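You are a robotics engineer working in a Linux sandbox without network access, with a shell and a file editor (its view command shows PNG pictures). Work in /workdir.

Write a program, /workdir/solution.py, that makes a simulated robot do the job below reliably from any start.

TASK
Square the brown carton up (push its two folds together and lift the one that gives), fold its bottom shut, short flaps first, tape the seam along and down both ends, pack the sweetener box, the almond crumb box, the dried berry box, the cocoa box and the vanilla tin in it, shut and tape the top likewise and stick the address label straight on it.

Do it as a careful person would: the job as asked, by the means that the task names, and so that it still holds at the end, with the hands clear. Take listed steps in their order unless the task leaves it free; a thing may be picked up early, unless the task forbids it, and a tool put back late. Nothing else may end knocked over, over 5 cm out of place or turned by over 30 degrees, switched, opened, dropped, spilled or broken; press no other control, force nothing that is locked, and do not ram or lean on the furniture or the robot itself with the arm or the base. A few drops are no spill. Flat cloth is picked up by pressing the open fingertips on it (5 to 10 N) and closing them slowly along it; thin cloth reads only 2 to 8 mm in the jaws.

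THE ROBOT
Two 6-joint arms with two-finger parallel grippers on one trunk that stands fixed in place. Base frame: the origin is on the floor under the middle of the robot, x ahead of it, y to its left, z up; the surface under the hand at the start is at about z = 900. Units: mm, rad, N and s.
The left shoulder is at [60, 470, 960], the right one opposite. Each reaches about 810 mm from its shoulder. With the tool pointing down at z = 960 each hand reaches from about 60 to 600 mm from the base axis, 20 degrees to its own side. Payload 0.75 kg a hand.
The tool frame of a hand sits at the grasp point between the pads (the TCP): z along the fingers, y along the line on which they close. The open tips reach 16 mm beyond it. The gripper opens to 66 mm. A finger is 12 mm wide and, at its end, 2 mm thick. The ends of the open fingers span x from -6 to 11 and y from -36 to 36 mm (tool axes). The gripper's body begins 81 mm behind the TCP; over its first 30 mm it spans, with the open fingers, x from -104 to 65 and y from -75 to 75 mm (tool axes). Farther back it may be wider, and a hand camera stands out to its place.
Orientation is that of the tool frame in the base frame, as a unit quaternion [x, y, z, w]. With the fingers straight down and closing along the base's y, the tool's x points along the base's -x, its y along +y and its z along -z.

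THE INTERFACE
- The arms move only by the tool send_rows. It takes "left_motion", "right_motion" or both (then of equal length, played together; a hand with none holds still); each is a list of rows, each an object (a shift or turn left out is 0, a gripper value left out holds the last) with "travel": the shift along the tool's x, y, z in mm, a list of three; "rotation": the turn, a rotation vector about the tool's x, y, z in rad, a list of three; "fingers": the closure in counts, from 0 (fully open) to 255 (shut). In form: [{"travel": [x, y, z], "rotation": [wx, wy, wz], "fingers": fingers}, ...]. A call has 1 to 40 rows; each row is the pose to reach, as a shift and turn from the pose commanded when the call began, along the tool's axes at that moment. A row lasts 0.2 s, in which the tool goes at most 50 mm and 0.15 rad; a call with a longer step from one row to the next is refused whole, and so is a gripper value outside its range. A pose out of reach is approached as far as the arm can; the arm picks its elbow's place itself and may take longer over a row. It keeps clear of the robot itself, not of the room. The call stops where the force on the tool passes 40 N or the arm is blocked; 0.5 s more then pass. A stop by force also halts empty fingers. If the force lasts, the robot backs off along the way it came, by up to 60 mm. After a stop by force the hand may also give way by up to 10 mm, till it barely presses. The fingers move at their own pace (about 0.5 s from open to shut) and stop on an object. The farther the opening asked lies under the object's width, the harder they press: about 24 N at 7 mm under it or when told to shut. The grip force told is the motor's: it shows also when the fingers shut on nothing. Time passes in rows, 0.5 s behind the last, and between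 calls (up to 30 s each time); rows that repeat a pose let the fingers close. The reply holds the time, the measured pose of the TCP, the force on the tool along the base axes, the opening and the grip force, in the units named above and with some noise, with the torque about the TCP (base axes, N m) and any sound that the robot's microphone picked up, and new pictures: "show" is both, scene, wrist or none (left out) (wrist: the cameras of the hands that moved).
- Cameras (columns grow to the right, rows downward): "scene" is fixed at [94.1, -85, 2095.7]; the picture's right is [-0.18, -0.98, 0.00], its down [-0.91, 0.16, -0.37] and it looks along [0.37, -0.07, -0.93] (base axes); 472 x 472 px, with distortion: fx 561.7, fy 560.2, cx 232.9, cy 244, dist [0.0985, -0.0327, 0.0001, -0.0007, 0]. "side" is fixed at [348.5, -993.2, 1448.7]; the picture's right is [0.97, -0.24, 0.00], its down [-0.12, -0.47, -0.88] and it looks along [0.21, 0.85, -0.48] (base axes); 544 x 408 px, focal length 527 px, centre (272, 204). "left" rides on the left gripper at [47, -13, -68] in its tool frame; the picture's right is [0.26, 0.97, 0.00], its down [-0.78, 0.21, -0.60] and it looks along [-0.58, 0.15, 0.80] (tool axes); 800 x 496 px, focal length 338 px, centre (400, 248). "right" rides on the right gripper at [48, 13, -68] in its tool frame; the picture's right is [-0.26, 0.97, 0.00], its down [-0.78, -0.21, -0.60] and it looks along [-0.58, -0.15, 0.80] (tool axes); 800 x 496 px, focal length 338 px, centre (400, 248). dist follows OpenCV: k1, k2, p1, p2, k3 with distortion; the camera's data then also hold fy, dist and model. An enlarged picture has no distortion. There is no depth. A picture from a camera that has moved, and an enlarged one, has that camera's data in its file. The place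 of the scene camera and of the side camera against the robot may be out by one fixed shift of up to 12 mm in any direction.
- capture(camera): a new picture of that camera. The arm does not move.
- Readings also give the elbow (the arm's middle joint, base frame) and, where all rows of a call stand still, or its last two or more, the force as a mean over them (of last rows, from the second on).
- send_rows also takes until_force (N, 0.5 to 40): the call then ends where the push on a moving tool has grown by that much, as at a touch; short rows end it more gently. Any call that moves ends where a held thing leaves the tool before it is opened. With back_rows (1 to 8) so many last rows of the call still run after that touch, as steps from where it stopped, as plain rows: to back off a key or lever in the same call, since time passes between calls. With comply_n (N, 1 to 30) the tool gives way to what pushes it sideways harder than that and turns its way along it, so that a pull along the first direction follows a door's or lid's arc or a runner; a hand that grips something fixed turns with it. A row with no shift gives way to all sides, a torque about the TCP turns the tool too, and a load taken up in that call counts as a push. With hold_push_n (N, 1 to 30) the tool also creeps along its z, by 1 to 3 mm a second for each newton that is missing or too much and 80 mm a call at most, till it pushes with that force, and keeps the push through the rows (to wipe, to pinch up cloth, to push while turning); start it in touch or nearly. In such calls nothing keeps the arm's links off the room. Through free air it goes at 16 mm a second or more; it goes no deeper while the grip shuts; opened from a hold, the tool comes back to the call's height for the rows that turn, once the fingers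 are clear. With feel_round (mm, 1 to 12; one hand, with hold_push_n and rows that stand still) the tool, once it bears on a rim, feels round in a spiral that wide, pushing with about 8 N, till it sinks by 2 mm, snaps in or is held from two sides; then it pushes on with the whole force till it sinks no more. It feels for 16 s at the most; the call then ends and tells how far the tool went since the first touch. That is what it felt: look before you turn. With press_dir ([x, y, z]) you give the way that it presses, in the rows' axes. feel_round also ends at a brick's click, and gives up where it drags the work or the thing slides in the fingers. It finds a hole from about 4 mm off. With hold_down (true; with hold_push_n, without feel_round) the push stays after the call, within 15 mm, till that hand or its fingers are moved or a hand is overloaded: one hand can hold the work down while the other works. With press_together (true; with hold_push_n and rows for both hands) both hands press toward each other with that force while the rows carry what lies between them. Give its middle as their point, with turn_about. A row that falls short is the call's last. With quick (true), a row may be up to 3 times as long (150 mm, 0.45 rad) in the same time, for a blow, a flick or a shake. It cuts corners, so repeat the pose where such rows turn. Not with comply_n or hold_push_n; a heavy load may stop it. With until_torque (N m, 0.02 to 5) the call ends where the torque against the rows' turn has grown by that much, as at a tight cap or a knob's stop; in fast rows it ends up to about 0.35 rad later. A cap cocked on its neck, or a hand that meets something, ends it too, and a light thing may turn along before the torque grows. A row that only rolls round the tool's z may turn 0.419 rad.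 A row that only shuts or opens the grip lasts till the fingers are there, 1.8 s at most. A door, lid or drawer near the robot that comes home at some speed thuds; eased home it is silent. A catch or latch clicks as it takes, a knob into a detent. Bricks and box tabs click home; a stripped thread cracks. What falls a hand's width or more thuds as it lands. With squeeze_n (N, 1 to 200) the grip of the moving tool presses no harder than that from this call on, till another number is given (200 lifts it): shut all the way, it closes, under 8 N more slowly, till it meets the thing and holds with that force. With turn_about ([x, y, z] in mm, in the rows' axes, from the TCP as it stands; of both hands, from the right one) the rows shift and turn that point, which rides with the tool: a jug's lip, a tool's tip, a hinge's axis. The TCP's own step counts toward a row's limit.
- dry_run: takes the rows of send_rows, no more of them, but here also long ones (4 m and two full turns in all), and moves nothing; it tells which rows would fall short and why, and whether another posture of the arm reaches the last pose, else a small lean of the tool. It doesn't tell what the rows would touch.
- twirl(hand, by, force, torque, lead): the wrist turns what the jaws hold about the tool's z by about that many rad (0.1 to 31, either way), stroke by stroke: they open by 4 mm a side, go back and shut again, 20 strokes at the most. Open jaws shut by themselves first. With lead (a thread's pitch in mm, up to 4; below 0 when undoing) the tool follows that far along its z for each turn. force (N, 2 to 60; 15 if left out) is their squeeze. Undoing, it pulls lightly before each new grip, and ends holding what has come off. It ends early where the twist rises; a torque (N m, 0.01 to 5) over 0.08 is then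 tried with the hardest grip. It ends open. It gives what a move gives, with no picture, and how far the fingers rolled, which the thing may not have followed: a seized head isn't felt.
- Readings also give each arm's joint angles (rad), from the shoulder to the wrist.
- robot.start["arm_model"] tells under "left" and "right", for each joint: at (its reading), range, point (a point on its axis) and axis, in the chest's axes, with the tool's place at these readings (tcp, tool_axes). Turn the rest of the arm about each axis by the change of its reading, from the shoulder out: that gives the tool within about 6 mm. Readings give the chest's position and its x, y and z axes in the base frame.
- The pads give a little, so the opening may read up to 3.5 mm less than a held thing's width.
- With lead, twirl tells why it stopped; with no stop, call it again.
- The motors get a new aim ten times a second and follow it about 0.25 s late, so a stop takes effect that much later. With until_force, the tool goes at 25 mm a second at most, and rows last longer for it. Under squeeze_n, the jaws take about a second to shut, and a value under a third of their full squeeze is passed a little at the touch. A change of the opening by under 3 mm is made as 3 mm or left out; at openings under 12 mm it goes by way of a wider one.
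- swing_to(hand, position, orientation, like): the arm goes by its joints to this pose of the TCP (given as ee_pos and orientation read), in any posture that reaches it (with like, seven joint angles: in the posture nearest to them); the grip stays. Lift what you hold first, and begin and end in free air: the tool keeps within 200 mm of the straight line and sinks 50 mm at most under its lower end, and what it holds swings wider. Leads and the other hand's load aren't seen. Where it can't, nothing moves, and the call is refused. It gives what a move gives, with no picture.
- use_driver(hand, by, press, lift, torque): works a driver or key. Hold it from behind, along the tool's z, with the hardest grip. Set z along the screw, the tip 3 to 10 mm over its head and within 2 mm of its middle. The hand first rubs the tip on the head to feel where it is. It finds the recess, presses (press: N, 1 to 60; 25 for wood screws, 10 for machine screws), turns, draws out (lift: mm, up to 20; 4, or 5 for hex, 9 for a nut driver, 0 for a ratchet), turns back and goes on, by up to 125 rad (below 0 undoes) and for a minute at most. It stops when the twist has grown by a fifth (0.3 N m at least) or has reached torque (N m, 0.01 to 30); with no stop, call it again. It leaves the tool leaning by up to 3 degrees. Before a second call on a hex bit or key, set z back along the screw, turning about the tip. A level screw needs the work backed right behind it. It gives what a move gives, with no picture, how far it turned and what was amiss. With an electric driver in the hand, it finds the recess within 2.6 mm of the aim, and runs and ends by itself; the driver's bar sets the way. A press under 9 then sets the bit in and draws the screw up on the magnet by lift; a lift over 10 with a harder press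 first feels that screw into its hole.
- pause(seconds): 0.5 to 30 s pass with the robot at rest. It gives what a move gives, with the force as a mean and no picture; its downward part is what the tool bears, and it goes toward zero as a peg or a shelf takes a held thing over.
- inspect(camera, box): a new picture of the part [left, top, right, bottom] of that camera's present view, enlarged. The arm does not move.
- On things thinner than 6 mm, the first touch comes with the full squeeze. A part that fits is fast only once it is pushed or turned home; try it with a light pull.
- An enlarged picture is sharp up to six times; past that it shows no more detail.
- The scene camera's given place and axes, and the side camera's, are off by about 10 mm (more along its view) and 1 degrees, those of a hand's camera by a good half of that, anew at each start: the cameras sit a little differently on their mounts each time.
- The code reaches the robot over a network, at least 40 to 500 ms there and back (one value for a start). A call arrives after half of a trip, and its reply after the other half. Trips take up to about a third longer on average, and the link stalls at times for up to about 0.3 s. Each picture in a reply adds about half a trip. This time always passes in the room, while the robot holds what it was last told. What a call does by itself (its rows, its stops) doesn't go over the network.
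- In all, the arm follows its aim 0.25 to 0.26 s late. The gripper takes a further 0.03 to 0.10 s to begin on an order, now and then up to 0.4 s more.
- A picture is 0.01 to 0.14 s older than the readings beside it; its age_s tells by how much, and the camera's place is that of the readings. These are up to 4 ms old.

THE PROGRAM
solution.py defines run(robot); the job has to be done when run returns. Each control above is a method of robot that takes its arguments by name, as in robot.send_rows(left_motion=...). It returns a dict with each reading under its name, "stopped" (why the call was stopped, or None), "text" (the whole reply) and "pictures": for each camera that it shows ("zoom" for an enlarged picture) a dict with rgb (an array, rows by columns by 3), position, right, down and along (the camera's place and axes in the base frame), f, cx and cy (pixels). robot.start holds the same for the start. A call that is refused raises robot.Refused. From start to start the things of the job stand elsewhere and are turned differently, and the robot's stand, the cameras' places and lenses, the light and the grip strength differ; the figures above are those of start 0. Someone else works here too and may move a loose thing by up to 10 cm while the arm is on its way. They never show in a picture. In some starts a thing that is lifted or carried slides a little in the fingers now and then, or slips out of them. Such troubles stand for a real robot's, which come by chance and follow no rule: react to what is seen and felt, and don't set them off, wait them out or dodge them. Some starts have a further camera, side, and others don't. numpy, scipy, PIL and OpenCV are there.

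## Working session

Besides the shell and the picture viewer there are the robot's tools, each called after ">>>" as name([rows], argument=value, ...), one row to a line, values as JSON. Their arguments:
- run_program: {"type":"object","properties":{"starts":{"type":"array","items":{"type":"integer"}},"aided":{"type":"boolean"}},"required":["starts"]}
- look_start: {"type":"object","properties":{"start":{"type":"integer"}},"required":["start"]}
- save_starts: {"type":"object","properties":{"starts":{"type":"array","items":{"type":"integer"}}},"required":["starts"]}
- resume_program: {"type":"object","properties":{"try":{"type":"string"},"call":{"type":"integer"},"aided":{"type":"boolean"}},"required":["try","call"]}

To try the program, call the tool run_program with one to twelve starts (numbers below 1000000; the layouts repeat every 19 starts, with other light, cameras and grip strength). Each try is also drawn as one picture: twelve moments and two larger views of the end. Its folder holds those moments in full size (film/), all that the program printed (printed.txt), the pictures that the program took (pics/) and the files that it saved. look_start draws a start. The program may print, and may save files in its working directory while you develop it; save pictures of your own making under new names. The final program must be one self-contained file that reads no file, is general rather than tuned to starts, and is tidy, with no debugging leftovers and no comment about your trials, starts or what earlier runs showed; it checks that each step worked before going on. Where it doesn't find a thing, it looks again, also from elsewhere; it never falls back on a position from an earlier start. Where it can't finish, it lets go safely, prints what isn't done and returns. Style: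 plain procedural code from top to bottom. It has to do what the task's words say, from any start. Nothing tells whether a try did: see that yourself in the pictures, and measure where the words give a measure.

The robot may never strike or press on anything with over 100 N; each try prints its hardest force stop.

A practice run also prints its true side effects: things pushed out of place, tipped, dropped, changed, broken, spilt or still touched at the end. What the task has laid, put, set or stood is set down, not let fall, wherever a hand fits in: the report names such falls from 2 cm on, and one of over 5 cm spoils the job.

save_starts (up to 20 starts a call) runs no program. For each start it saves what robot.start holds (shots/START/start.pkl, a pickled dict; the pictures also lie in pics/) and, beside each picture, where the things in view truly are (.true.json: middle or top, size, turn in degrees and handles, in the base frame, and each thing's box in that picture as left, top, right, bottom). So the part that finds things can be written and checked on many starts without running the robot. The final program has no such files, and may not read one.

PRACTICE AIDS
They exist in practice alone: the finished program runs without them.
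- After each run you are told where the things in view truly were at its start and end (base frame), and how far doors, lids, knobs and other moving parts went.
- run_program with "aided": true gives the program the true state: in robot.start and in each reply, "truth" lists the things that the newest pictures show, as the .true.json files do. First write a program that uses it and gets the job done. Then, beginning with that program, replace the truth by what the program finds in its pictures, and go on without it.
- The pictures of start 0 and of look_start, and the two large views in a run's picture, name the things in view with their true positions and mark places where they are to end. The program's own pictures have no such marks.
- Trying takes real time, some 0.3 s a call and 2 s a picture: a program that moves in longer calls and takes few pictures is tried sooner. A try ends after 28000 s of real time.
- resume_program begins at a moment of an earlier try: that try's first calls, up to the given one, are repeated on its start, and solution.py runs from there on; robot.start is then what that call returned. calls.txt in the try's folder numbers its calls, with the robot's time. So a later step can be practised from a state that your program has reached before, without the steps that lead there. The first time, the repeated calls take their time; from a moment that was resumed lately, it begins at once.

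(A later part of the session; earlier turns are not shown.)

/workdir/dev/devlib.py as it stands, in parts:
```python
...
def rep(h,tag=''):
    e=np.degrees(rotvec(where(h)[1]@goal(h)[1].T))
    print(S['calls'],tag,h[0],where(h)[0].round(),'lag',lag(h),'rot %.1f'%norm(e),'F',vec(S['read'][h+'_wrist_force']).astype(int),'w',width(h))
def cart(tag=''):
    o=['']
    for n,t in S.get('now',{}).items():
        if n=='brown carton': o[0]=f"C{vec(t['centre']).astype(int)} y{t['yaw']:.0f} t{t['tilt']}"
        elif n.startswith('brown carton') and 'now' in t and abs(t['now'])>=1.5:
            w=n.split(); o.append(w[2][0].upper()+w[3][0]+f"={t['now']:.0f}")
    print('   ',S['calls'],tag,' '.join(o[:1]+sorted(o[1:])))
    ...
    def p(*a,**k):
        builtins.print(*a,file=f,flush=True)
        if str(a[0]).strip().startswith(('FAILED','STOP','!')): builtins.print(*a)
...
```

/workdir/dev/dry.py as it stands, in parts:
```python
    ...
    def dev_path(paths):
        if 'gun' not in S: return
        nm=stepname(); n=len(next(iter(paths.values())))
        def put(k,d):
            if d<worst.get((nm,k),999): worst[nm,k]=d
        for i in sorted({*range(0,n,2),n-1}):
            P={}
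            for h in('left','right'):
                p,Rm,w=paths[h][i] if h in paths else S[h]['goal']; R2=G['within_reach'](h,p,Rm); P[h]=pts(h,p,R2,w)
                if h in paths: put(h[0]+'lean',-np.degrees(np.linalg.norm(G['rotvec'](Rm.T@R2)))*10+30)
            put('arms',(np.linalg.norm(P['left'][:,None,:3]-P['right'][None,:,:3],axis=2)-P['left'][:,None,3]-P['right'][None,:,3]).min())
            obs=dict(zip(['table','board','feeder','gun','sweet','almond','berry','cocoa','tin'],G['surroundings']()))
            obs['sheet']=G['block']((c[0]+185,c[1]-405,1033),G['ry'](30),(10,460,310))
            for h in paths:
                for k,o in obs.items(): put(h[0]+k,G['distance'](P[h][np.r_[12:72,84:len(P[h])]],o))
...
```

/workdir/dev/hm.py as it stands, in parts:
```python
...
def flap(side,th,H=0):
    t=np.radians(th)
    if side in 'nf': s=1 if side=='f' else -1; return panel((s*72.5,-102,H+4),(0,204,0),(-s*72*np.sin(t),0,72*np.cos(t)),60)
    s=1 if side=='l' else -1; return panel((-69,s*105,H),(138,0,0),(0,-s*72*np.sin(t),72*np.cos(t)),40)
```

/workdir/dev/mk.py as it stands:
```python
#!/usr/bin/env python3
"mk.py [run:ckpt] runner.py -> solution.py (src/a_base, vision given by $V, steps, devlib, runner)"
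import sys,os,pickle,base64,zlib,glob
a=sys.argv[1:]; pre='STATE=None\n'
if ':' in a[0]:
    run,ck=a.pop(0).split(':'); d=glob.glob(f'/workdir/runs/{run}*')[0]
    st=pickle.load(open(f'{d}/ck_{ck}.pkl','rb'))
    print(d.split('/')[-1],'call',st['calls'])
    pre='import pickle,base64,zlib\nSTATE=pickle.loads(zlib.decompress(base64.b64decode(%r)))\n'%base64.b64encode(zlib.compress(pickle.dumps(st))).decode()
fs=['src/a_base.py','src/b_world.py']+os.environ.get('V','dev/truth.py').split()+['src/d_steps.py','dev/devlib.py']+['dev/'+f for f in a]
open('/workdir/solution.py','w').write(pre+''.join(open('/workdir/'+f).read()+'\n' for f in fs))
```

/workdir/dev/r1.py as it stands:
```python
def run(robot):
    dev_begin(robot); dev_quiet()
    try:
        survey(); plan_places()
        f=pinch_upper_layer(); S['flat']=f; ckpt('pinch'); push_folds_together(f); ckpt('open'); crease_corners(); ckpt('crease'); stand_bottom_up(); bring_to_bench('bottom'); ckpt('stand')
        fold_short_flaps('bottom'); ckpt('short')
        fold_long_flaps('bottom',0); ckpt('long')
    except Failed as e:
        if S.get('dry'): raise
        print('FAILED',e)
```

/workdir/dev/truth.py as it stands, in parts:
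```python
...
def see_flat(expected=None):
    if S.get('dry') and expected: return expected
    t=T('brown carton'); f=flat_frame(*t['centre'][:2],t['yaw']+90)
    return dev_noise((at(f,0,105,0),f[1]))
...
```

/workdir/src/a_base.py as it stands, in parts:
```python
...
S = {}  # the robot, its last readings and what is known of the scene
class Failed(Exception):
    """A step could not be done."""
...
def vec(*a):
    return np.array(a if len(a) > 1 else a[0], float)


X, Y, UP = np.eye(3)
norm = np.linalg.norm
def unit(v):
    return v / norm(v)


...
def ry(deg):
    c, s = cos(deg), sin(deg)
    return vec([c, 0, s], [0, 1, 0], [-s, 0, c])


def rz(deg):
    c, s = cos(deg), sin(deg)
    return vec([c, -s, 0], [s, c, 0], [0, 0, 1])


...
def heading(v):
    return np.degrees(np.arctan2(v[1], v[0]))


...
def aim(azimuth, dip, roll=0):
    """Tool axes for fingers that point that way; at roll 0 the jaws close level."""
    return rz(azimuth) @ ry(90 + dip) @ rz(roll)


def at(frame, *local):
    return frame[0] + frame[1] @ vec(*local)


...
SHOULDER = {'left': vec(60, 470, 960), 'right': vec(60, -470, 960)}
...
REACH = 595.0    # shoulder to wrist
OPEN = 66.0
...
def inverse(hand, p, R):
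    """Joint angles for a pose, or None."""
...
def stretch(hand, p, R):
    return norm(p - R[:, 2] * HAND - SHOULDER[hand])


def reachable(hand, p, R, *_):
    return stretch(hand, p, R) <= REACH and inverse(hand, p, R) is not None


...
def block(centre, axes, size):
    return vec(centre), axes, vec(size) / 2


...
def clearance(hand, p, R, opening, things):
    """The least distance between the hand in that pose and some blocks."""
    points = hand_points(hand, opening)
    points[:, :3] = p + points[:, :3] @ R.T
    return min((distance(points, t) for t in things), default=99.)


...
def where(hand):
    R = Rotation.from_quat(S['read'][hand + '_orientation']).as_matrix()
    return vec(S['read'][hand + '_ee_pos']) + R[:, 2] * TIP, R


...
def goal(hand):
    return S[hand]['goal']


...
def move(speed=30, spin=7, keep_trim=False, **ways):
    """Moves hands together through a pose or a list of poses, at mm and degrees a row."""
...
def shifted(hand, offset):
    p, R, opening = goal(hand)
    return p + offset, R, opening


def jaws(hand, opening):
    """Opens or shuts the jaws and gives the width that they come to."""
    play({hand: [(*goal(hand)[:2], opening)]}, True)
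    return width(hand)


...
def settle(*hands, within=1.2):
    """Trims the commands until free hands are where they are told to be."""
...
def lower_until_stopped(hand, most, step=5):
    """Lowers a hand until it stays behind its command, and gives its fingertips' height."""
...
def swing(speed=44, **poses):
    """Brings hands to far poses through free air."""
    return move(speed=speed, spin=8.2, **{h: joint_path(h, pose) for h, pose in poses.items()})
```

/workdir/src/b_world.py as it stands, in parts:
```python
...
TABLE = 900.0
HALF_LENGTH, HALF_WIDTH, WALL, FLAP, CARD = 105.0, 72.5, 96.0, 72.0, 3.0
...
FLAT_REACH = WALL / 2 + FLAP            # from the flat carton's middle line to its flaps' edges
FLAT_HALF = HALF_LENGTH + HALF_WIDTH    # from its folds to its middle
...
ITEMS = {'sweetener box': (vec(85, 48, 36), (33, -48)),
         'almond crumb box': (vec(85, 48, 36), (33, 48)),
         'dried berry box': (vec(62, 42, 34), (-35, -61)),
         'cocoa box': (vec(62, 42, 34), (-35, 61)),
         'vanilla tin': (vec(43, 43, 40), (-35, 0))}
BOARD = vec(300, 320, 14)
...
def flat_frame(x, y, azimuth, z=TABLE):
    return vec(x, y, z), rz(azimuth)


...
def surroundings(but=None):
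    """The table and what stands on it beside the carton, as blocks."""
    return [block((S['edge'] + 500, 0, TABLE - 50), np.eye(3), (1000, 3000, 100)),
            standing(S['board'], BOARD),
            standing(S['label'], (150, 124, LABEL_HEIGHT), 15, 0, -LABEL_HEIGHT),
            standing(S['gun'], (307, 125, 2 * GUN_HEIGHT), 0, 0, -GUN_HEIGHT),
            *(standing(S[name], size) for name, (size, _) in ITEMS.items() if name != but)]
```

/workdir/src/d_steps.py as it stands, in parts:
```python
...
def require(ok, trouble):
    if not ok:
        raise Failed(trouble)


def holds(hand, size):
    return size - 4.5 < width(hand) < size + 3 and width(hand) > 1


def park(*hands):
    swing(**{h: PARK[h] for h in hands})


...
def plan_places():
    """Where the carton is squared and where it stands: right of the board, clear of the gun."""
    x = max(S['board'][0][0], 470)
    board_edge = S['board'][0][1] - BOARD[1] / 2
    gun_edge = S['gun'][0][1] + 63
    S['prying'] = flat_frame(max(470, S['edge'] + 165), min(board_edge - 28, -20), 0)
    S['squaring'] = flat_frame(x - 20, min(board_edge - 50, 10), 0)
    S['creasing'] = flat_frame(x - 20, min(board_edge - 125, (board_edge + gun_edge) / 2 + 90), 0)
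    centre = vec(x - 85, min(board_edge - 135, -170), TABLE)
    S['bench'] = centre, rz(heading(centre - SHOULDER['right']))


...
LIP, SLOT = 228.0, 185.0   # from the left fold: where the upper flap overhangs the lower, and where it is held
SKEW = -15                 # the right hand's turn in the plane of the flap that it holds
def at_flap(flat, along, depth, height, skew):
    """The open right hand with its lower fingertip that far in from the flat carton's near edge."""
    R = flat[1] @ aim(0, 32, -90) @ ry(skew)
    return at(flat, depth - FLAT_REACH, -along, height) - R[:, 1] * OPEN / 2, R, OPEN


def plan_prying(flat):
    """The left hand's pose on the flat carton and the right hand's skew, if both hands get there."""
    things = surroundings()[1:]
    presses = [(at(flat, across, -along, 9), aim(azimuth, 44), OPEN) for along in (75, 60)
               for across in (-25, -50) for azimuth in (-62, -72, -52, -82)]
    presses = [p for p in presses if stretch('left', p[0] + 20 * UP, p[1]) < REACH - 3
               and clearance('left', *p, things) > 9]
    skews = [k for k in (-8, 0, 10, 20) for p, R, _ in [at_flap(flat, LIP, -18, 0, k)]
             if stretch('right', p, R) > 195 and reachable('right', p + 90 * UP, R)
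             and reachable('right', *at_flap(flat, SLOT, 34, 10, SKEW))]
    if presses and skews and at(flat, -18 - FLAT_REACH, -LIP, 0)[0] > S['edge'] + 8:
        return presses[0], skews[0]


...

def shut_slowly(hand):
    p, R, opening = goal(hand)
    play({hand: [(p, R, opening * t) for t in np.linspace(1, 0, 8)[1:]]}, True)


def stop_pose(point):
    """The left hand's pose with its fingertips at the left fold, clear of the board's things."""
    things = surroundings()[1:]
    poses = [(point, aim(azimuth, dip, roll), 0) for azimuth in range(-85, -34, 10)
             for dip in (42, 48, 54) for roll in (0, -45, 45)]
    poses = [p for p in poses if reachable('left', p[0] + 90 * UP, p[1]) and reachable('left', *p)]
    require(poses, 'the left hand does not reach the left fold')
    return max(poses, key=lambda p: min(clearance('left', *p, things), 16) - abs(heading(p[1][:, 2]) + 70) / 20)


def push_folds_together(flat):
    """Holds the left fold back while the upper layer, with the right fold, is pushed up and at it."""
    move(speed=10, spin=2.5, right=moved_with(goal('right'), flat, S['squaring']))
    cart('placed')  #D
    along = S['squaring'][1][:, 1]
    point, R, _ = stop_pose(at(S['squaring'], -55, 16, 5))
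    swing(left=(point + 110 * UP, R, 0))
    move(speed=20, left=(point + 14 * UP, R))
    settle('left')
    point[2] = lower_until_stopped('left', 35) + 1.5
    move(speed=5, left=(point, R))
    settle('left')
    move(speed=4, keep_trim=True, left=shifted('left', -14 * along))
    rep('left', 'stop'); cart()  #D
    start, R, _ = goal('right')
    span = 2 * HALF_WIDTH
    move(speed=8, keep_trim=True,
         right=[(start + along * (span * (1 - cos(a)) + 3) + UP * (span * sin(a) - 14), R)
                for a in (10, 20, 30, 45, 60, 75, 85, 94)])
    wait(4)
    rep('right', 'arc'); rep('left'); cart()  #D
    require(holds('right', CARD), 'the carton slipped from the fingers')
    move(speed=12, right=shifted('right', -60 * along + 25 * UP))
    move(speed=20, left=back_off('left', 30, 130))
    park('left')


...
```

```bash
cd /workdir && python3 - <<'E'
s=open('src/d_steps.py').read()
a=s.index("def plan_prying(flat):"); b=s.index("def shut_slowly(hand):")
new='''def left_tip_at(point):
    """The shut left hand with its fingertips at a point right of the board, or None."""
    things = surroundings()[1:]
    poses = [(point, aim(azimuth, dip, roll), 0) for dip in (54, 48, 43, 39)
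             for azimuth in (-70, -60, -80, -50, -40) for roll in (0, 30, -30)]
    return next((p for p in poses if stretch('left', point + 20 * UP, p[1]) < REACH - 2
                 and clearance('left', *p, things) > 13), None)


def prying_way(flat, skew, table=0):
    """Along the table to the lower flap's edge, up over it, and in under the upper flap."""
    return [at_flap(flat, along, depth, table + height, turn) for along, depth, height, turn in (
        (LIP, -18, -2, skew), (LIP, 10, -2, skew), (LIP, 11, 3, skew), (LIP, 14, 7, skew),
        (LIP - 8, 21, 8, skew), (SLOT, 34, 10, SKEW))]


def plan_prying(flat):
    """The left hand's pose on the flat carton and the right hand's skew, if both hands get there."""
    def easy(p, R, _):
        q = inverse('right', p, R)
        return q is not None and q[4] > .2 and abs(q[3]) < 2 and stretch('right', p, R) > 190

    press = left_tip_at(at(flat, -45, -80, 9)) or left_tip_at(at(flat, -45, -62, 9))
    for skew in (-8, 0, 10, 20):
        if (press and at(flat, -18 - FLAT_REACH, -LIP, 0)[0] > S['edge'] + 8
                and all(easy(*pose) for pose in prying_way(flat, skew) + [at_flap(flat, LIP, -18, 110, skew)])):
            return press, skew


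def touch_down(point):
    """Sets the shut right fingers down at a point, and gives their height there."""
    R = aim(heading(point - SHOULDER['right']), 82)
    swing(right=(point + 110 * UP, R, 0))
    move(speed=25, right=(point + 16 * UP, R))
    settle('right')
    return lower_until_stopped('right', 35)


def turn_flat(flat):
    """Turns the flat carton straight by a push on one end of a long edge, where there is room for that."""
    middle, angle, pushes = at(flat, 0, -FLAT_HALF, 0), -heading(flat[1][:, 0]), []
    for side, offset in itertools.product((1, -1), (155, 130, 105)):
        arm = flat[1] @ vec(-side * (FLAT_REACH + 7), -side * np.sign(angle) * offset, 0)
        travel = side * flat[1][:, 0] * np.radians(abs(angle)) * 115**2 / offset
        way = [middle + t * rz(t * angle / 2) @ travel + rz(t * angle) @ arm for t in np.linspace(0, 1, 5)]
        way.insert(0, way[0] - 16 * unit(travel))
        poses = [(p + 5 * UP, aim(heading(p - SHOULDER['right']), 82), 0) for p in way]
        if way[0][0] > S['edge'] + 10 and all(
                reachable('right', *p) and clearance('right', *p, surroundings()[1:]) > 14 for p in poses):
            pushes.append((abs((middle + travel)[0] - S['prying'][0][0]), way, middle + travel))
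    if not pushes:
        return None
    _, way, middle = min(pushes, key=lambda push: push[0])
    print('shove', way[0], way[-1], angle)  #D
    height = touch_down(way[0]) + 3 - TABLE
    R = goal('right')[1]
    move(speed=9, right=[(p + height * UP, R) for p in way])
    move(speed=25, right=[(way[-1] + 8 * unit(way[0] - way[1]) + up * UP, R) for up in (14, 130)])
    return middle + FLAT_HALF * Y, np.eye(3)


def drag_flat(flat):
    """Presses on the flat carton's middle and slides it to where both hands reach it."""
    middle = at(flat, 0, -FLAT_HALF, 0)
    target = S['prying'][0] - Y * FLAT_REACH * abs(flat[1][1, 0]) - flat[1][:, 1] * FLAT_HALF
    target[0] = S['prying'][0][0]
    print('shove drag', middle, target)  #D
    touch_down(middle + 11 * UP)
    end = where('right')[0] + target - middle
    for _ in range(3):
        rest = (end - where('right')[0]) * (1, 1, 0)
        if norm(rest) > 3:
            move(speed=10, keep_trim=True, right=shifted('right', rest))
    move(speed=20, right=[(where('right')[0] + up * UP, goal('right')[1]) for up in (5, 120)])
    return flat[0] + target - middle, flat[1]


def pinch_upper_layer():
    """Holds the flat carton down, slides a finger between its layers and takes the upper long flap."""
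    expected = None
    for _ in range(8):
        flat = see_flat(expected)
        plan = plan_prying(flat)
        if plan is None:
            expected = abs(heading(flat[1][:, 0])) > 11 and turn_flat(flat) or drag_flat(flat)
            park('right')
            continue
        (point, R, _), skew = plan
        swing(left=(point + 120 * UP, R, 0), right=at_flap(flat, LIP, -18, 110, skew))
        move(speed=22, left=(point + 14 * UP, R), right=at_flap(flat, LIP, -18, 18, skew))
        settle('left', 'right')
        move(speed=8, keep_trim=True, left=(point - 42 * UP, R))
        lower_until_stopped('right', 38)
        tip, R = where('right')
        table = (tip + R[:, 1] * OPEN / 2)[2] - TABLE
        rep('left', 'press'); rep('right', 'table %.1f' % table); cart()  #D
        move(speed=4, keep_trim=True, right=prying_way(flat, skew, table))
        rep('right', 'in'); cart()  #D
        shut_slowly('right')
        rep('right', 'pinch'); cart()  #D
        held = holds('right', CARD)
        if not held:
            jaws('right', OPEN)
            move(speed=10, right=[at_flap(flat, LIP, -30, table + 8, skew), at_flap(flat, LIP, -30, 110, skew)])
        move(speed=20, left=[(where('left')[0] + up * UP, goal('left')[1]) for up in (5, 120)])
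        if held:
            return see_flat(flat)
        park('left', 'right')
    raise Failed('the upper layer of the flat carton could not be pinched')


'''
s=s[:a]+new+s[b:]
a=s.index("def stop_pose(point):"); b=s.index("def push_folds_together(flat):")
s=s[:a]+s[b:]
s=s.replace("""    point, R, _ = stop_pose(at(S['squaring'], -55, 16, 5))
""","""    stop = left_tip_at(at(S['squaring'], -55, 16, 5))
    require(stop, 'the left hand does not reach the left fold')
    point, R, _ = stop
""")
s=s.replace("S['prying'] = flat_frame(max(470, S['edge'] + 165), min(board_edge - 28, -20), 0)","S['prying'] = flat_frame(max(465, S['edge'] + 165), min(board_edge - 18, -60), 0)")
open('src/d_steps.py','w').write(s)
E
dev/mk.py r1.py && time python3 dev/dry.py -v 2>&1 | grep -v "^$" | cut -c1-200
```

```text
shove drag [ 524.5 -308.2  900. ] [ 495.  -254.4  900. ]
shove drag [ 495.  -254.4  900. ] [ 495.  -254.4  900. ]
shove drag [ 495.  -254.4  900. ] [ 495.  -254.4  900. ]
shove drag [ 495.  -254.4  900. ] [ 495.  -254.4  900. ]
shove drag [ 495.  -254.4  900. ] [ 495.  -254.4  900. ]
shove drag [ 495.  -254.4  900. ] [ 495.  -254.4  900. ]
shove drag [ 495.  -254.4  900. ] [ 495.  -254.4  900. ]
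shove drag [ 495.  -254.4  900. ] [ 495.  -254.4  900. ]
0 42 calls 113s FAIL Failed('the upper layer of the flat carton could not be pinched')
     pinch_upper_layer: raise Failed('the upper layer of the flat carton could not be pinched') 
shove [ 611.1 -257.5  900. ] [ 528.6 -199.6  900. ] 18.669562923816613
shove drag [ 403.2 -298.1  900. ] [ 465.  -290.5  900. ]
shove drag [ 465.  -290.5  900. ] [ 465.  -290.5  900. ]
shove drag [ 465.  -290.5  900. ] [ 465.  -290.5  900. ]
shove drag [ 465.  -290.5  900. ] [ 465.  -290.5  900. ]
shove drag [ 465.  -290.5  900. ] [ 465.  -290.5  900. ]
shove drag [ 465.  -290.5  900. ] [ 465.  -290.5  900. ]
shove drag [ 465.  -290.5  900. ] [ 465.  -290.5  900. ]
1 43 calls 117s FAIL Failed('the upper layer of the flat carton could not be pinched')
     pinch_upper_layer: raise Failed('the upper layer of the flat carton could not be pinched') touch_down/rtable=1
shove drag [ 498.5 -343.7  900. ] [ 465.  -297.2  900. ]
shove drag [ 465.  -297.2  900. ] [ 465.  -297.2  900. ]
shove drag [ 465.  -297.2  900. ] [ 465.  -297.2  900. ]
shove drag [ 465.  -297.2  900. ] [ 465.  -297.2  900. ]
shove drag [ 465.  -297.2  900. ] [ 465.  -297.2  900. ]
shove drag [ 465.  -297.2  900. ] [ 465.  -297.2  900. ]
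shove drag [ 465.  -297.2  900. ] [ 465.  -297.2  900. ]
shove drag [ 465.  -297.2  900. ] [ 465.  -297.2  900. ]
2 42 calls 111s FAIL Failed('the upper layer of the flat carton could not be pinched')
     pinch_upper_layer: raise Failed('the upper layer of the flat carton could not be pinched') 
shove [ 367.9 -175.4  900. ] [ 428.3 -142.7  900. ] -11.330437076183387
shove drag [ 555.1 -296.   900. ] [ 495.  -240.5  900. ]
shove drag [ 495.  -240.5  900. ] [ 495.  -240.5  900. ]
shove drag [ 495.  -240.5  900. ] [ 495.  -240.5  900. ]
shove drag [ 495.  -240.5  900. ] [ 495.  -240.5  900. ]
shove drag [ 495.  -240.5  900. ] [ 495.  -240.5  900. ]
shove drag [ 495.  -240.5  900. ] [ 495.  -240.5  900. ]
shove drag [ 495.  -240.5  900. ] [ 495.  -240.5  900. ]
3 43 calls 121s FAIL Failed('the upper layer of the flat carton could not be pinched')
     pinch_upper_layer: raise Failed('the upper layer of the flat carton could not be pinched') touch_down/rtable=1
shove drag [ 485.7 -292.3  900. ] [ 495.  -266.3  900. ]
shove drag [ 495.  -266.3  900. ] [ 495.  -266.3  900. ]
shove drag [ 495.  -266.3  900. ] [ 495.  -266.3  900. ]
shove drag [ 495.  -266.3  900. ] [ 495.  -266.3  900. ]
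shove drag [ 495.  -266.3  900. ] [ 495.  -266.3  900. ]
shove drag [ 495.  -266.3  900. ] [ 495.  -266.3  900. ]
shove drag [ 495.  -266.3  900. ] [ 495.  -266.3  900. ]
shove drag [ 495.  -266.3  900. ] [ 495.  -266.3  900. ]
4 42 calls 112s FAIL Failed('the upper layer of the flat carton could not be pinched')
     pinch_upper_layer: raise Failed('the upper layer of the flat carton could not be pinched') 
shove drag [ 485.  -369.8  900. ] [ 465.  -293.2  900. ]
shove drag [ 465.  -293.2  900. ] [ 465.  -293.2  900. ]
shove drag [ 465.  -293.2  900. ] [ 465.  -293.2  900. ]
shove drag [ 465.  -293.2  900. ] [ 465.  -293.2  900. ]
shove drag [ 465.  -293.2  900. ] [ 465.  -293.2  900. ]
shove drag [ 465.  -293.2  900. ] [ 465.  -293.2  900. ]
shove drag [ 465.  -293.2  900. ] [ 465.  -293.2  900. ]
shove drag [ 465.  -293.2  900. ] [ 465.  -293.2  900. ]
5 42 calls 110s FAIL Failed('the upper layer of the flat carton could not be pinched')
     pinch_upper_layer: raise Failed('the upper layer of the flat carton could not be pinched') 
shove drag [ 407.4 -145.7  900. ] [ 465.  -246.7  900. ]
6 78 calls 246s ok pinch_upper_la/rtable=-1 pinch_upper_la/ltable=-37 push_folds_tog/ltable=1
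shove [ 638.9 -404.6  900. ] [ 524.8 -508.7  900. ] -30.330437076183383
shove drag [ 403.3 -391.8  900. ] [ 465.  -290.5  900. ]
shove drag [ 465.  -290.5  900. ] [ 465.  -290.5  900. ]
shove drag [ 465.  -290.5  900. ] [ 465.  -290.5  900. ]
shove drag [ 465.  -290.5  900. ] [ 465.  -290.5  900. ]
shove drag [ 465.  -290.5  900. ] [ 465.  -290.5  900. ]
shove drag [ 465.  -290.5  900. ] [ 465.  -290.5  900. ]
shove drag [ 465.  -290.5  900. ] [ 465.  -290.5  900. ]
7 43 calls 116s FAIL Failed('the upper layer of the flat carton could not be pinched')
     pinch_upper_layer: raise Failed('the upper layer of the flat carton could not be pinched') touch_down/rtable=1 touch_down/rsheet=8 turn_flat/rsheet=9
shove drag [ 503.3 -338.3  900. ] [ 465.  -316.1  900. ]
shove drag [ 465.  -316.1  900. ] [ 465.  -316.1  900. ]
shove drag [ 465.  -316.1  900. ] [ 465.  -316.1  900. ]
shove drag [ 465.  -316.1  900. ] [ 465.  -316.1  900. ]
shove drag [ 465.  -316.1  900. ] [ 465.  -316.1  900. ]
shove drag [ 465.  -316.1  900. ] [ 465.  -316.1  900. ]
shove drag [ 465.  -316.1  900. ] [ 465.  -316.1  900. ]
shove drag [ 465.  -316.1  900. ] [ 465.  -316.1  900. ]
8 42 calls 109s FAIL Failed('the upper layer of the flat carton could not be pinched')
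     pinch_upper_layer: raise Failed('the upper layer of the flat carton could not be pinched') 
shove [ 654.4 -442.8  900. ] [ 563.6 -507.5  900. ] -20.330437076183387
shove drag [ 438.1 -357.7  900. ] [ 465.  -290.5  900. ]
shove drag [ 465.  -290.5  900. ] [ 465.  -290.5  900. ]
shove drag [ 465.  -290.5  900. ] [ 465.  -290.5  900. ]
shove drag [ 465.  -290.5  900. ] [ 465.  -290.5  900. ]
shove drag [ 465.  -290.5  900. ] [ 465.  -290.5  900. ]
shove drag [ 465.  -290.5  900. ] [ 465.  -290.5  900. ]
shove drag [ 465.  -290.5  900. ] [ 465.  -290.5  900. ]
9 43 calls 115s FAIL Failed('the upper layer of the flat carton could not be pinched')
     pinch_upper_layer: raise Failed('the upper layer of the flat carton could not be pinched') touch_down/rtable=1 touch_down/rsheet=-5 turn_flat/rsheet=-3
shove [ 603.2 -342.2  900. ] [ 542.7 -375.   900. ] -11.330437076183387
shove drag [ 416.  -221.6  900. ] [ 465.  -237.5  900. ]
10 21 calls 61s FAIL Failed('the left hand does not reach the left fold')
     push_folds_together: require(stop, 'the left hand does not reach the left fold')
     require: raise Failed(trouble) touch_down/rtable=1 pinch_upper_la/rtable=-1 pinch_upper_la/ltable=-37
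shove drag [ 422.4 -307.7  900. ] [ 465.  -246.7  900. ]
11 15 calls 44s FAIL Failed('the left hand does not reach the left fold')
     push_folds_together: require(stop, 'the left hand does not reach the left fold')
     require: raise Failed(trouble) pinch_upper_la/rtable=-1 pinch_upper_la/ltable=-37
shove [ 639.4 -368.   900. ] [ 573.9 -407.2  900. ] -13.330437076183388
shove drag [ 447.5 -305.5  900. ] [ 465.  -237.5  900. ]
12 21 calls 61s FAIL Failed('the left hand does not reach the left fold')
     push_folds_together: require(stop, 'the left hand does not reach the left fold')
     require: raise Failed(trouble) touch_down/rtable=1 touch_down/rsheet=7 turn_flat/rsheet=9 pinch_upper_la/rtable=-1 pinch_upper_la/ltable=-37
shove drag [ 475.7 -265.9  900. ] [ 465.  -238.2  900. ]
shove drag [ 465.  -238.2  900. ] [ 465.  -238.2  900. ]
shove drag [ 465.  -238.2  900. ] [ 465.  -238.2  900. ]
shove drag [ 465.  -238.2  900. ] [ 465.  -238.2  900. ]
shove drag [ 465.  -238.2  900. ] [ 465.  -238.2  900. ]
shove drag [ 465.  -238.2  900. ] [ 465.  -238.2  900. ]
shove drag [ 465.  -238.2  900. ] [ 465.  -238.2  900. ]
shove drag [ 465.  -238.2  900. ] [ 465.  -238.2  900. ]
14 42 calls 114s FAIL Failed('the upper layer of the flat carton could not be pinched')
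     pinch_upper_layer: raise Failed('the upper layer of the flat carton could not be pinched') 
shove drag [ 475.7 -365.9  900. ] [ 465.  -291.2  900. ]
shove drag [ 465.  -291.2  900. ] [ 465.  -291.2  900. ]
shove drag [ 465.  -291.2  900. ] [ 465.  -291.2  900. ]
shove drag [ 465.  -291.2  900. ] [ 465.  -291.2  900. ]
shove drag [ 465.  -291.2  900. ] [ 465.  -291.2  900. ]
shove drag [ 465.  -291.2  900. ] [ 465.  -291.2  900. ]
shove drag [ 465.  -291.2  900. ] [ 465.  -291.2  900. ]
shove drag [ 465.  -291.2  900. ] [ 465.  -291.2  900. ]
15 42 calls 110s FAIL Failed('the upper layer of the flat carton could not be pinched')
     pinch_upper_layer: raise Failed('the upper layer of the flat carton could not be pinched') 
real	0m7.311s
user	0m7.079s
sys	0m0.327s
```

```bash
cd /workdir && cat > /tmp/t.py <<'E'
exec(open('/workdir/src/a_base.py').read()); exec(open('/workdir/src/b_world.py').read()); exec(open('/workdir/src/d_steps.py').read())
np.set_printoptions(precision=2,suppress=True)
def setup(sx,sy):
    f=flat_frame(sx,sy,0,914)
    for n,o in zip(ITEMS,[(0,0),(0,-80),(-175,55),(-175,145),(-160,-40)]): S[n]=(at(f,*o,0),f[1])
    S['board']=(at(f,-90,45,-14),f[1]); S['label']=(at(f,-39,130,75),f[1]); S['gun']=(at(f,-92,-646,15),f[1]); S['edge']=330 if sx>590 else 280
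    plan_places()
names=['board','feeder','gun']+list(ITEMS)
for sx,sy in((610,70),(560,20),(560,120)):
    setup(sx,sy); print(sx,sy,S['prying'][0],S['squaring'][0])
    for tag,pt in(('press80',at(S['prying'],-45,-80,9)),('press62',at(S['prying'],-45,-62,9)),('stop',at(S['squaring'],-55,16,5))):
        o=[]
        for dip in(70,62,54,48,43,39):
            for az in range(-90,-29,10):
                for roll in(0,30,-30,90,-90):
                    R=aim(az,dip,roll)
                    if stretch('left',pt+20*UP,R)<REACH-2:
                        c=[clearance('left',pt,R,0,[t]) for t in surroundings()[1:]]; o.append((round(min(c),1),names[int(np.argmin(c))][:5],dip,az,roll))
        print('  ',tag,pt,sorted(o)[::-1][:4])
    for k in(-8,0,10,20):
        w=prying_way(S['prying'],k)+[at_flap(S['prying'],LIP,-18,110,k)]
        print('  ',k,[(round(stretch('right',*p[:2])),None if (q:=inverse('right',*p[:2])) is None else (round(float(q[3]),1),round(float(q[4]),2))) for p in (w[0],w[3],w[5],w[6])])
E
python3 /tmp/t.py
```

```text
610 70 [495. -63. 900.] [500. -95. 900.]
   press80 [ 450. -143.  909.] [(np.float64(37.1), 'board', 39, -30, 0), (np.float64(30.7), 'board', 43, -40, 0), (np.float64(27.9), 'board', 39, -40, 0), (np.float64(23.0), 'board', 39, -30, 90)]
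   press62 [ 450. -125.  909.] [(np.float64(30.0), 'board', 43, -30, 0), (np.float64(27.0), 'board', 48, -40, -30), (np.float64(26.3), 'board', 39, -30, 0), (np.float64(21.8), 'board', 48, -40, 0)]
   stop [445. -79. 905.] [(np.float64(13.6), 'board', 62, -50, 30), (np.float64(12.5), 'board', 54, -30, -30), (np.float64(11.9), 'board', 54, -30, 30), (np.float64(11.6), 'board', 62, -50, -90)]
   -8 [(215, (-1.9, 0.59)), (239, (-1.9, 0.51)), (267, (-2.1, 0.41)), (277, (-1.1, 0.64))]
   0 [(236, (-1.6, 0.75)), (258, (-1.6, 0.68)), (267, (-2.1, 0.41)), (294, (-1.1, 0.85))]
   10 [(267, (-1.4, 0.95)), (287, (-1.4, 0.89)), (267, (-2.1, 0.41)), (318, (-1.1, 1.08))]
   20 [(299, (-1.3, 1.13)), (318, (-1.3, 1.08)), (267, (-2.1, 0.41)), (344, (-1.1, 1.28))]
560 20 [ 465. -113.  900.] [ 450. -145.  900.]
   press80 [ 420. -193.  909.] []
   press62 [ 420. -175.  909.] [(np.float64(5.7), 'board', 39, -80, -30), (np.float64(4.3), 'board', 43, -60, 90), (np.float64(4.3), 'board', 43, -60, -90), (np.float64(2.0), 'vanil', 39, -50, -30)]
   stop [ 395. -129.  905.] [(np.float64(10.9), 'board', 54, -40, 30), (np.float64(9.5), 'board', 54, -40, -90), (np.float64(9.4), 'board', 54, -40, 0), (np.float64(9.0), 'board', 48, -30, -30)]
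   -8 [(163, (-1.9, 0.53)), (189, (-2.0, 0.44)), (216, (-2.3, 0.37)), (239, (-1.0, 0.62))]
   0 [(183, (-1.6, 0.73)), (206, (-1.7, 0.64)), (216, (-2.3, 0.37)), (253, (-1.1, 0.86))]
   10 [(212, (-1.4, 0.94)), (232, (-1.5, 0.86)), (216, (-2.3, 0.37)), (274, (-1.1, 1.1))]
   20 [(243, (-1.3, 1.12)), (262, (-1.3, 1.06)), (216, (-2.3, 0.37)), (297, (-1.1, 1.29))]
560 120 [465. -60. 900.] [450. -45. 900.]
   press80 [ 420. -140.  909.] [(np.float64(65.9), 'board', 43, -30, 30), (np.float64(64.0), 'board', 39, -30, 30), (np.float64(62.1), 'board', 48, -40, 0), (np.float64(61.8), 'board', 48, -50, 0)]
   press62 [ 420. -122.  909.] [(np.float64(62.4), 'board', 54, -40, 0), (np.float64(55.5), 'board', 54, -50, 0), (np.float64(54.9), 'board', 48, -30, 0), (np.float64(53.5), 'board', 48, -40, 0)]
   stop [395. -29. 905.] [(np.float64(21.2), 'board', 70, -30, -30), (np.float64(18.1), 'board', 70, -40, -30), (np.float64(16.8), 'board', 70, -30, 30), (np.float64(16.8), 'board', 62, -30, -30)]
   -8 [(200, (-1.7, 0.67)), (222, (-1.8, 0.58)), (249, (-2.0, 0.48)), (265, (-1.1, 0.76))]
   0 [(223, (-1.5, 0.84)), (243, (-1.6, 0.75)), (249, (-2.0, 0.48)), (284, (-1.1, 0.96))]
   10 [(255, (-1.3, 1.02)), (273, (-1.4, 0.96)), (249, (-2.0, 0.48)), (309, (-1.1, 1.18))]
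   20 [(289, (-1.2, 1.19)), (305, (-1.3, 1.14)), (249, (-2.0, 0.48)), (335, (-1.1, 1.36))]
```

```bash
cd /workdir && python3 - <<'E'
s=open('src/d_steps.py').read()
a=s.index("def left_tip_at(point):"); b=s.index("def prying_way(")
s=s[:a]+'''def left_tip_at(*points):
    """The shut left hand with its fingertips at the first of some low points that leaves it room."""
    things, tilts = surroundings()[1:], [aim(*a) for a in itertools.product(range(-80, -29, 10), (54, 48, 43), (0, 30, -30))]
    for point in points:
        rooms = [(clearance('left', point, R, 0, things), R) for R in tilts
                 if stretch('left', point + 15 * UP, R) < REACH - 2]
        room, R = max(rooms, key=lambda r: min(r[0], 16) - r[1][2, 2], default=(0, None))
        if room > 8:
            return point, R, 0


'''+s[b:]
s=s.replace("press = left_tip_at(at(flat, -45, -80, 9)) or left_tip_at(at(flat, -45, -62, 9))",
"press = left_tip_at(*(at(flat, across, -along, 9) for along in (85, 70, 55) for across in (-35, -85)))")
s=s.replace("abs(q[3]) < 2 and","abs(q[3]) < 2.6 and")
s=s.replace("flat_frame(max(465, S['edge'] + 165)","flat_frame(max(455, S['edge'] + 165)")
s=s.replace("min(board_edge - 50, 10)","min(board_edge - 55, 10)")
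open('src/d_steps.py','w').write(s)
s=open('src/b_world.py').read()
s=s.replace("""    \"\"\"The table and what stands on it beside the carton, as blocks.\"\"\"
    return [block((S['edge'] + 500, 0, TABLE - 50), np.eye(3), (1000, 3000, 100)),
""","""    \"\"\"The table, the things behind the board and the things of the job beside the carton, as blocks.\"\"\"
    behind = vec(S['board'][0][0] + BOARD[0] / 2 + 25, 0, TABLE), ry(30)
    return [block((S['edge'] + 500, 0, TABLE - 50), np.eye(3), (1000, 3000, 100)),
            block(at(behind, 50, 0, 150), behind[1], (100, 3000, 400)),
""")
open('src/b_world.py','w').write(s)
s=open('dev/dry.py').read()
s=s.replace("['table','board',","['table','back','board',").replace("            obs['sheet']=G['block']((c[0]+185,c[1]-405,1033),G['ry'](30),(10,460,310))\n","")
open('dev/dry.py','w').write(s)
E
dev/mk.py r1.py && time python3 dev/dry.py -v 2>&1 | grep -v "^$" | uniq | cut -c1-200
```

```text
shove drag [ 524.5 -308.2  900. ] [ 495.  -254.4  900. ]
shove drag [ 495.  -254.4  900. ] [ 495.  -254.4  900. ]
0 42 calls 113s FAIL Failed('the upper layer of the flat carton could not be pinched')
     pinch_upper_layer: raise Failed('the upper layer of the flat carton could not be pinched') 
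1 71 calls 229s ok pinch_upper_la/ltable=-38 pinch_upper_la/lboard=-6 pinch_upper_la/rtable=-1 push_folds_tog/arms=6 push_folds_tog/llean=9 push_folds_tog/ltable=2
shove drag [ 498.5 -343.7  900. ] [ 455.  -297.2  900. ]
2 77 calls 243s ok pinch_upper_la/rtable=-2 pinch_upper_la/ltable=-38 pinch_upper_la/lboard=-6 push_folds_tog/arms=6 push_folds_tog/llean=9 push_folds_tog/ltable=2
shove [ 367.9 -175.4  900. ] [ 428.3 -142.7  900. ] -11.330437076183387
shove drag [ 555.1 -296.   900. ] [ 495.  -240.5  900. ]
3 90 calls 284s ok touch_down/rtable=1 pinch_upper_la/rtable=-1 pinch_upper_la/ltable=-38 pinch_upper_la/lboard=-6 push_folds_tog/arms=5 push_folds_tog/llean=8 push_folds_tog/ltable=2 crease_short_f/r
4 78 calls 250s ok pinch_upper_la/ltable=-37 pinch_upper_la/rtable=-1 push_folds_tog/arms=5 push_folds_tog/llean=8 push_folds_tog/ltable=2 crease_short_f/rlean=12
shove drag [ 485.  -369.8  900. ] [ 455.  -293.2  900. ]
5 77 calls 243s ok pinch_upper_la/rtable=-1 pinch_upper_la/ltable=-38 pinch_upper_la/lboard=-6 push_folds_tog/arms=6 push_folds_tog/llean=9 push_folds_tog/ltable=2
shove drag [ 407.4 -145.7  900. ] [ 455.  -246.7  900. ]
6 78 calls 247s ok pinch_upper_la/rtable=-1 pinch_upper_la/ltable=-37 push_folds_tog/ltable=1
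shove drag [ 449.8 -364.6  900. ] [ 455.  -326.8  900. ]
shove drag [ 455.  -326.8  900. ] [ 455.  -326.8  900. ]
7 42 calls 105s FAIL Failed('the upper layer of the flat carton could not be pinched')
     pinch_upper_layer: raise Failed('the upper layer of the flat carton could not be pinched') 
shove drag [ 503.3 -338.3  900. ] [ 455.  -316.1  900. ]
shove drag [ 455.  -316.1  900. ] [ 455.  -316.1  900. ]
8 42 calls 106s FAIL Failed('the upper layer of the flat carton could not be pinched')
     pinch_upper_layer: raise Failed('the upper layer of the flat carton could not be pinched') 
shove [ 295.9 -298.4  900. ] [ 383.4 -234.2  900. ] -20.330437076183387
shove drag [ 508.4 -331.6  900. ] [ 455.  -290.5  900. ]
9 83 calls 259s ok touch_down/rtable=1 pinch_upper_la/rtable=-1 pinch_upper_la/ltable=-38 pinch_upper_la/lboard=-6 push_folds_tog/arms=6 push_folds_tog/llean=9 push_folds_tog/ltable=2
10 72 calls 231s ok pinch_upper_la/ltable=-37 pinch_upper_la/rtable=-1 push_folds_tog/arms=5 push_folds_tog/ltable=2
shove drag [ 422.4 -307.7  900. ] [ 455.  -246.7  900. ]
11 78 calls 245s ok pinch_upper_la/rtable=-1 pinch_upper_la/ltable=-37 push_folds_tog/arms=5 push_folds_tog/ltable=2
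  REACH right [ 410.1 -329.3  940.4] [ 78.5  32.9 -52.5] 215 from [ 0.4 -0.3  2.6 -2.8  0.2  1.3] to [ 0.4 -0.3  2.6  3.   0.2  1.7]
12 5 calls 17s FAIL Failed('the right hand cannot reach [ 410. -329.  940.]')
     pinch_upper_layer: move(speed=4, keep_trim=True, right=prying_way(flat, skew, table))
     REACH right [ 410.1 -329.3  940.4] [ 78.5  32.9 -52.5] 215 from [ 0.4 -0.3  2.6 -2.8  0.2  1.3] to [ 0.4 -0.3  2.6  3.   0.2  1.7] pinch_upper_la/ltable=-37 pinch_upper_la/rtable=0
14 72 calls 231s ok pinch_upper_la/ltable=-37 pinch_upper_la/rtable=-1 push_folds_tog/arms=5 push_folds_tog/ltable=2
shove drag [ 475.7 -365.9  900. ] [ 455.  -291.2  900. ]
15 77 calls 243s ok pinch_upper_la/rtable=-1 pinch_upper_la/ltable=-38 pinch_upper_la/lboard=-6 push_folds_tog/arms=6 push_folds_tog/llean=9 push_folds_tog/ltable=2
real	0m11.645s
user	0m11.471s
sys	0m0.372s
```

```bash
cd /workdir && python3 - <<'E'
s=open('src/d_steps.py').read()
s=s.replace("""def left_tip_at(*points):""","""def left_tip_at(points, azimuths):""")
s=s.replace("itertools.product(range(-80, -29, 10), (54, 48, 43), (0, 30, -30))","itertools.product(azimuths, (58, 52, 47, 43), (0, 30, -30))")
s=s.replace("press = left_tip_at(*(at(flat, across, -along, 9) for along in (85, 70, 55) for across in (-35, -85)))",
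"press = left_tip_at([at(flat, across, -along, 9) for along in (85, 70, 55) for across in (-35, -85)],\n                        range(-80, -29, 10))")
s=s.replace("stop = left_tip_at(at(S['squaring'], -55, 16, 5))","stop = left_tip_at([at(S['squaring'], across, 16, 5) for across in (-35, -55, -75)], (-75, -65, -55))")
s=s.replace("q[4] > .2 and abs(q[3]) < 2.6","q[4] > .27 and abs(q[3]) < 2.5")
s=s.replace("min(board_edge - 55, 10)","min(board_edge - 62, 10)")
s=s.replace("angle, pushes = at(flat, 0, -FLAT_HALF, 0), -heading(flat[1][:, 0]), []","angle, pushes = at(flat, 0, -FLAT_HALF, 0), -4 - heading(flat[1][:, 0]), []")
s=s.replace("return middle + FLAT_HALF * Y, np.eye(3)","return middle + FLAT_HALF * rz(-4)[:, 1], rz(-4)")
a=s.index("def drag_flat(flat):"); b=s.index("    end = where('right')[0] + target - middle")
s=s[:a]+'''def beside_board(flat, x):
    """The flat carton with its middle at x, and as near to the board as it fits."""
    y = S['prying'][1] - FLAT_REACH * abs(flat[1][1, 0])
    return vec(x + FLAT_HALF * flat[1][0, 1], y, TABLE), flat[1]


def drag_flat(flat, target):
    """Presses on the flat carton's middle and slides it along."""
    print('shove drag', flat[0], target[0], heading(flat[1][:, 0]))  #D
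    touch_down(at(flat, 0, -FLAT_HALF, 11))
'''+s[b:]
s=s.replace("end = where('right')[0] + target - middle","end = where('right')[0] + target[0] - flat[0]")
s=s.replace("    return flat[0] + target - middle, flat[1]\n","    return target\n")
s=s.replace("""            expected = abs(heading(flat[1][:, 0])) > 11 and turn_flat(flat) or drag_flat(flat)
""","""            target = beside_board(flat, S['prying'][0])
            if abs(heading(flat[1][:, 0]) + 4) < 6 or plan_prying((target[0] - 6 * Y, target[1])):
                expected = drag_flat(flat, target)
            else:
                expected = turn_flat(flat) or drag_flat(flat, beside_board(flat, S['edge'] + 215))
""")
s=s.replace("S['prying'] = flat_frame(max(455, S['edge'] + 165), min(board_edge - 18, -60), 0)","S['prying'] = max(455, S['edge'] + 165), min(board_edge - 18, -60)")
s=s.replace("S['prying'][0][0]), way","S['prying'][0]), way")
open('src/d_steps.py','w').write(s)
E
dev/mk.py r1.py && time python3 dev/dry.py -v 2>&1 | grep -v "^$" | uniq | sed 's/pinch_upper_la.[lr]table=[-0-9]* //g; s/push_folds_tog.ltable=. *//; s/touch_down.rtable=. //' | cut -c1-200; grep -h -o '"name": "pastry board"[^}]*' shots/8/pics/*.true.json | head -1
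```

```text
shove [ 362.9 -172.7  900. ] [ 425.5 -144.2  900. ] -11.330437076183388
shove drag [ 553.7 -129.   900. ] [507.4 -71.4 900. ] -4.0
0 90 calls 282s ok pinch_upper_la/lboard=-2 crease_short_f/rlean=12
1 71 calls 229s ok pinch_upper_la/lboard=-6 push_folds_tog/llean=9 
shove [ 346.7 -197.3  900. ] [ 393.5 -180.3  900. ] -7.3304370761833875
shove drag [ 521.8 -166.   900. ] [ 467.4 -121.4  900. ] -4.0
2 83 calls 258s ok pinch_upper_la/lboard=-6 push_folds_tog/llean=9 
shove [ 367.9 -175.4  900. ] [ 445.4 -134.4  900. ] -15.330437076183387
shove drag [ 573.3 -117.8  900. ] [507.4 -71.4 900. ] -4.0
3 90 calls 284s ok pinch_upper_la/lboard=-2 crease_short_f/rlean=12
4 78 calls 250s ok crease_short_f/rlean=12
shove drag [ 480.9 -192.4  900. ] [ 450.9 -115.8  900. ] 1.3304370761833872
5 77 calls 243s ok pinch_upper_la/lboard=-7 push_folds_tog/llean=9 
shove drag [421.8  31.2 900. ] [469.5 -69.8 900. ] -4.6695629238166125
6 78 calls 246s ok 
shove drag [ 360.2 -211.4  900. ] [ 405.4 -173.6  900. ] 30.330437076183383
shove [ 293.3 -265.2  900. ] [ 428.9 -151.7  900. ] -34.33043707618339
shove drag [ 551.5 -123.9  900. ] [ 467.4 -121.4  900. ] -4.0
7 89 calls 276s ok pinch_upper_la/lboard=-6 push_folds_tog/llean=9 
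shove [ 344.1 -200.1  900. ] [ 402.8 -174.6  900. ] -10.330437076183387
shove drag [ 531.  -159.6  900. ] [ 467.4 -134.8  900. ] -4.0
8 83 calls 259s ok pinch_upper_la/lboard=-6 pinch_upper_la/ltin=1 push_folds_tog/llean=8 
shove [ 295.9 -298.4  900. ] [ 400.  -225.9  900. ] -24.330437076183387
shove drag [ 529.  -151.5  900. ] [ 467.4 -121.4  900. ] -4.0
9 83 calls 259s ok pinch_upper_la/lboard=-6 push_folds_tog/llean=9 
10 72 calls 230s ok 
shove drag [ 436.8 -130.8  900. ] [469.5 -69.8 900. ] -4.6695629238166125
11 78 calls 245s ok 
  REACH right [ 410.1 -329.3  940.4] [ 78.5  32.9 -52.5] 215 from [ 0.4 -0.3  2.6 -2.8  0.2  1.3] to [ 0.4 -0.3  2.6  3.   0.2  1.7]
12 5 calls 17s FAIL Failed('the right hand cannot reach [ 410. -329.  940.]')
     pinch_upper_layer: move(speed=4, keep_trim=True, right=prying_way(flat, skew, table))
     REACH right [ 410.1 -329.3  940.4] [ 78.5  32.9 -52.5] 215 from [ 0.4 -0.3  2.6 -2.8  0.2  1.3] to [ 0.4 -0.3  2.6  3.   0.2  1.7] pinch_upper_la/rtable=0
14 72 calls 230s ok 
shove drag [ 474.7 -188.4  900. ] [ 454.  -113.7  900. ] 0.33043707618338714
15 77 calls 242s ok pinch_upper_la/lboard=-6 push_folds_tog/llean=9 
real	0m13.548s
user	0m13.203s
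sys	0m0.507s
```

```bash
cd /workdir && sed -i 's/q\[4\] > .27 and abs(q\[3\]) < 2.5/q[4] > .25 and -2.6 < q[3] < 0/; s/for along in (85, 70, 55) for across/for along in (85, 70, 55, 42) for across/' src/d_steps.py && dev/mk.py r1.py && time python3 dev/dry.py -v 2>&1 | grep -v "^$" | uniq | sed 's/pinch_upper_la.[lr]table=[-0-9]* //g; s/push_folds_tog.ltable=. *//; s/touch_down.rtable=. //' | cut -c1-200
```

```text
shove [ 362.9 -172.7  900. ] [ 425.5 -144.2  900. ] -11.330437076183388
shove drag [ 553.7 -129.   900. ] [507.4 -71.4 900. ] -4.0
0 90 calls 282s ok pinch_upper_la/lboard=-2 crease_short_f/rlean=12
1 71 calls 229s ok pinch_upper_la/lboard=-6 push_folds_tog/llean=9 
shove [ 346.7 -197.3  900. ] [ 393.5 -180.3  900. ] -7.3304370761833875
shove drag [ 521.8 -166.   900. ] [ 467.4 -121.4  900. ] -4.0
2 83 calls 258s ok pinch_upper_la/lboard=-6 push_folds_tog/llean=9 
shove [ 367.9 -175.4  900. ] [ 445.4 -134.4  900. ] -15.330437076183387
shove drag [ 573.3 -117.8  900. ] [507.4 -71.4 900. ] -4.0
3 90 calls 284s ok pinch_upper_la/lboard=-2 crease_short_f/rlean=12
4 78 calls 250s ok crease_short_f/rlean=12
shove drag [ 480.9 -192.4  900. ] [ 450.9 -115.8  900. ] 1.3304370761833872
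5 77 calls 243s ok pinch_upper_la/lboard=-7 push_folds_tog/llean=9 
shove drag [421.8  31.2 900. ] [469.5 -69.8 900. ] -4.6695629238166125
6 78 calls 246s ok 
shove drag [ 360.2 -211.4  900. ] [ 405.4 -173.6  900. ] 30.330437076183383
shove [ 293.3 -265.2  900. ] [ 428.9 -151.7  900. ] -34.33043707618339
shove drag [ 551.5 -123.9  900. ] [ 467.4 -121.4  900. ] -4.0
7 89 calls 276s ok pinch_upper_la/lboard=-6 push_folds_tog/llean=9 
shove [ 344.1 -200.1  900. ] [ 402.8 -174.6  900. ] -10.330437076183387
shove drag [ 531.  -159.6  900. ] [ 467.4 -134.8  900. ] -4.0
8 83 calls 259s ok pinch_upper_la/lboard=-6 pinch_upper_la/ltin=1 push_folds_tog/llean=8 
shove [ 295.9 -298.4  900. ] [ 400.  -225.9  900. ] -24.330437076183387
shove drag [ 529.  -151.5  900. ] [ 467.4 -121.4  900. ] -4.0
9 83 calls 259s ok pinch_upper_la/lboard=-6 push_folds_tog/llean=9 
10 72 calls 230s ok 
shove drag [ 436.8 -130.8  900. ] [469.5 -69.8 900. ] -4.6695629238166125
11 78 calls 245s ok 
shove [ 301.1 -180.9  900. ] [ 385.8 -133.2  900. ] -17.330437076183387
12 78 calls 248s ok 
14 72 calls 230s ok 
shove drag [ 474.7 -188.4  900. ] [ 454.  -113.7  900. ] 0.33043707618338714
15 77 calls 242s ok pinch_upper_la/lboard=-6 push_folds_tog/llean=9 
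real	0m13.792s
user	0m13.484s
sys	0m0.503s
```

```bash
cd /workdir && for k in -7 0; do sed -i "s/^SKEW = [-0-9]* /SKEW = $k /" src/d_steps.py; dev/mk.py r1.py; echo == $k; python3 dev/dry.py -v 2>&1 | grep -v "^$" | uniq | sed 's/pinch_upper_la.[lr]table=[-0-9]* //g; s/push_folds_tog.ltable=. *//; s/touch_down.rtable=. //; s/^shove drag.*/D/; s/^shove.*/T/; s/pinch_upper_la.lboard=-. //; s/push_folds_tog.llean=. //' | cut -c1-200 | tr '\n' '|'; echo; done
```

```text
== -7
D|0 84 calls 265s ok crease_short_f/rlean=12|1 71 calls 229s ok pinch_upper_la/arms=10 |D|2 77 calls 242s ok |D|3 84 calls 266s ok crease_short_f/rlean=12|4 78 calls 250s ok crease_short_f/rlean=12|D|5 77 calls 243s ok |D|6 78 calls 246s ok |D|T|D|7 89 calls 276s ok |T|D|8 83 calls 259s ok pinch_upper_la/ltin=1 |T|D|9 83 calls 259s ok |10 72 calls 230s ok |D|11 78 calls 244s ok |D|12 78 calls 245s ok |14 72 calls 230s ok |D|15 77 calls 242s ok |
== 0
D|0 84 calls 265s ok crease_short_f/rlean=12|1 71 calls 229s ok pinch_upper_la/arms=2 |D|2 77 calls 242s ok |D|3 84 calls 266s ok crease_short_f/rlean=12|4 78 calls 250s ok crease_short_f/rlean=12|D|5 77 calls 243s ok |D|6 87 calls 267s ok |D|T|D|7 89 calls 276s ok pinch_upper_la/arms=10 |T|D|8 83 calls 259s ok pinch_upper_la/ltin=1 |T|D|9 83 calls 259s ok pinch_upper_la/arms=10 |10 81 calls 251s ok |D|11 87 calls 266s ok |12 81 calls 252s ok |14 81 calls 251s ok |D|15 77 calls 242s ok |
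```

```bash
cd /workdir && sed -i "s/^SKEW = [-0-9]* /SKEW = -7 /" src/d_steps.py; dev/mk.py r1.py
```

```text
(no output)
```

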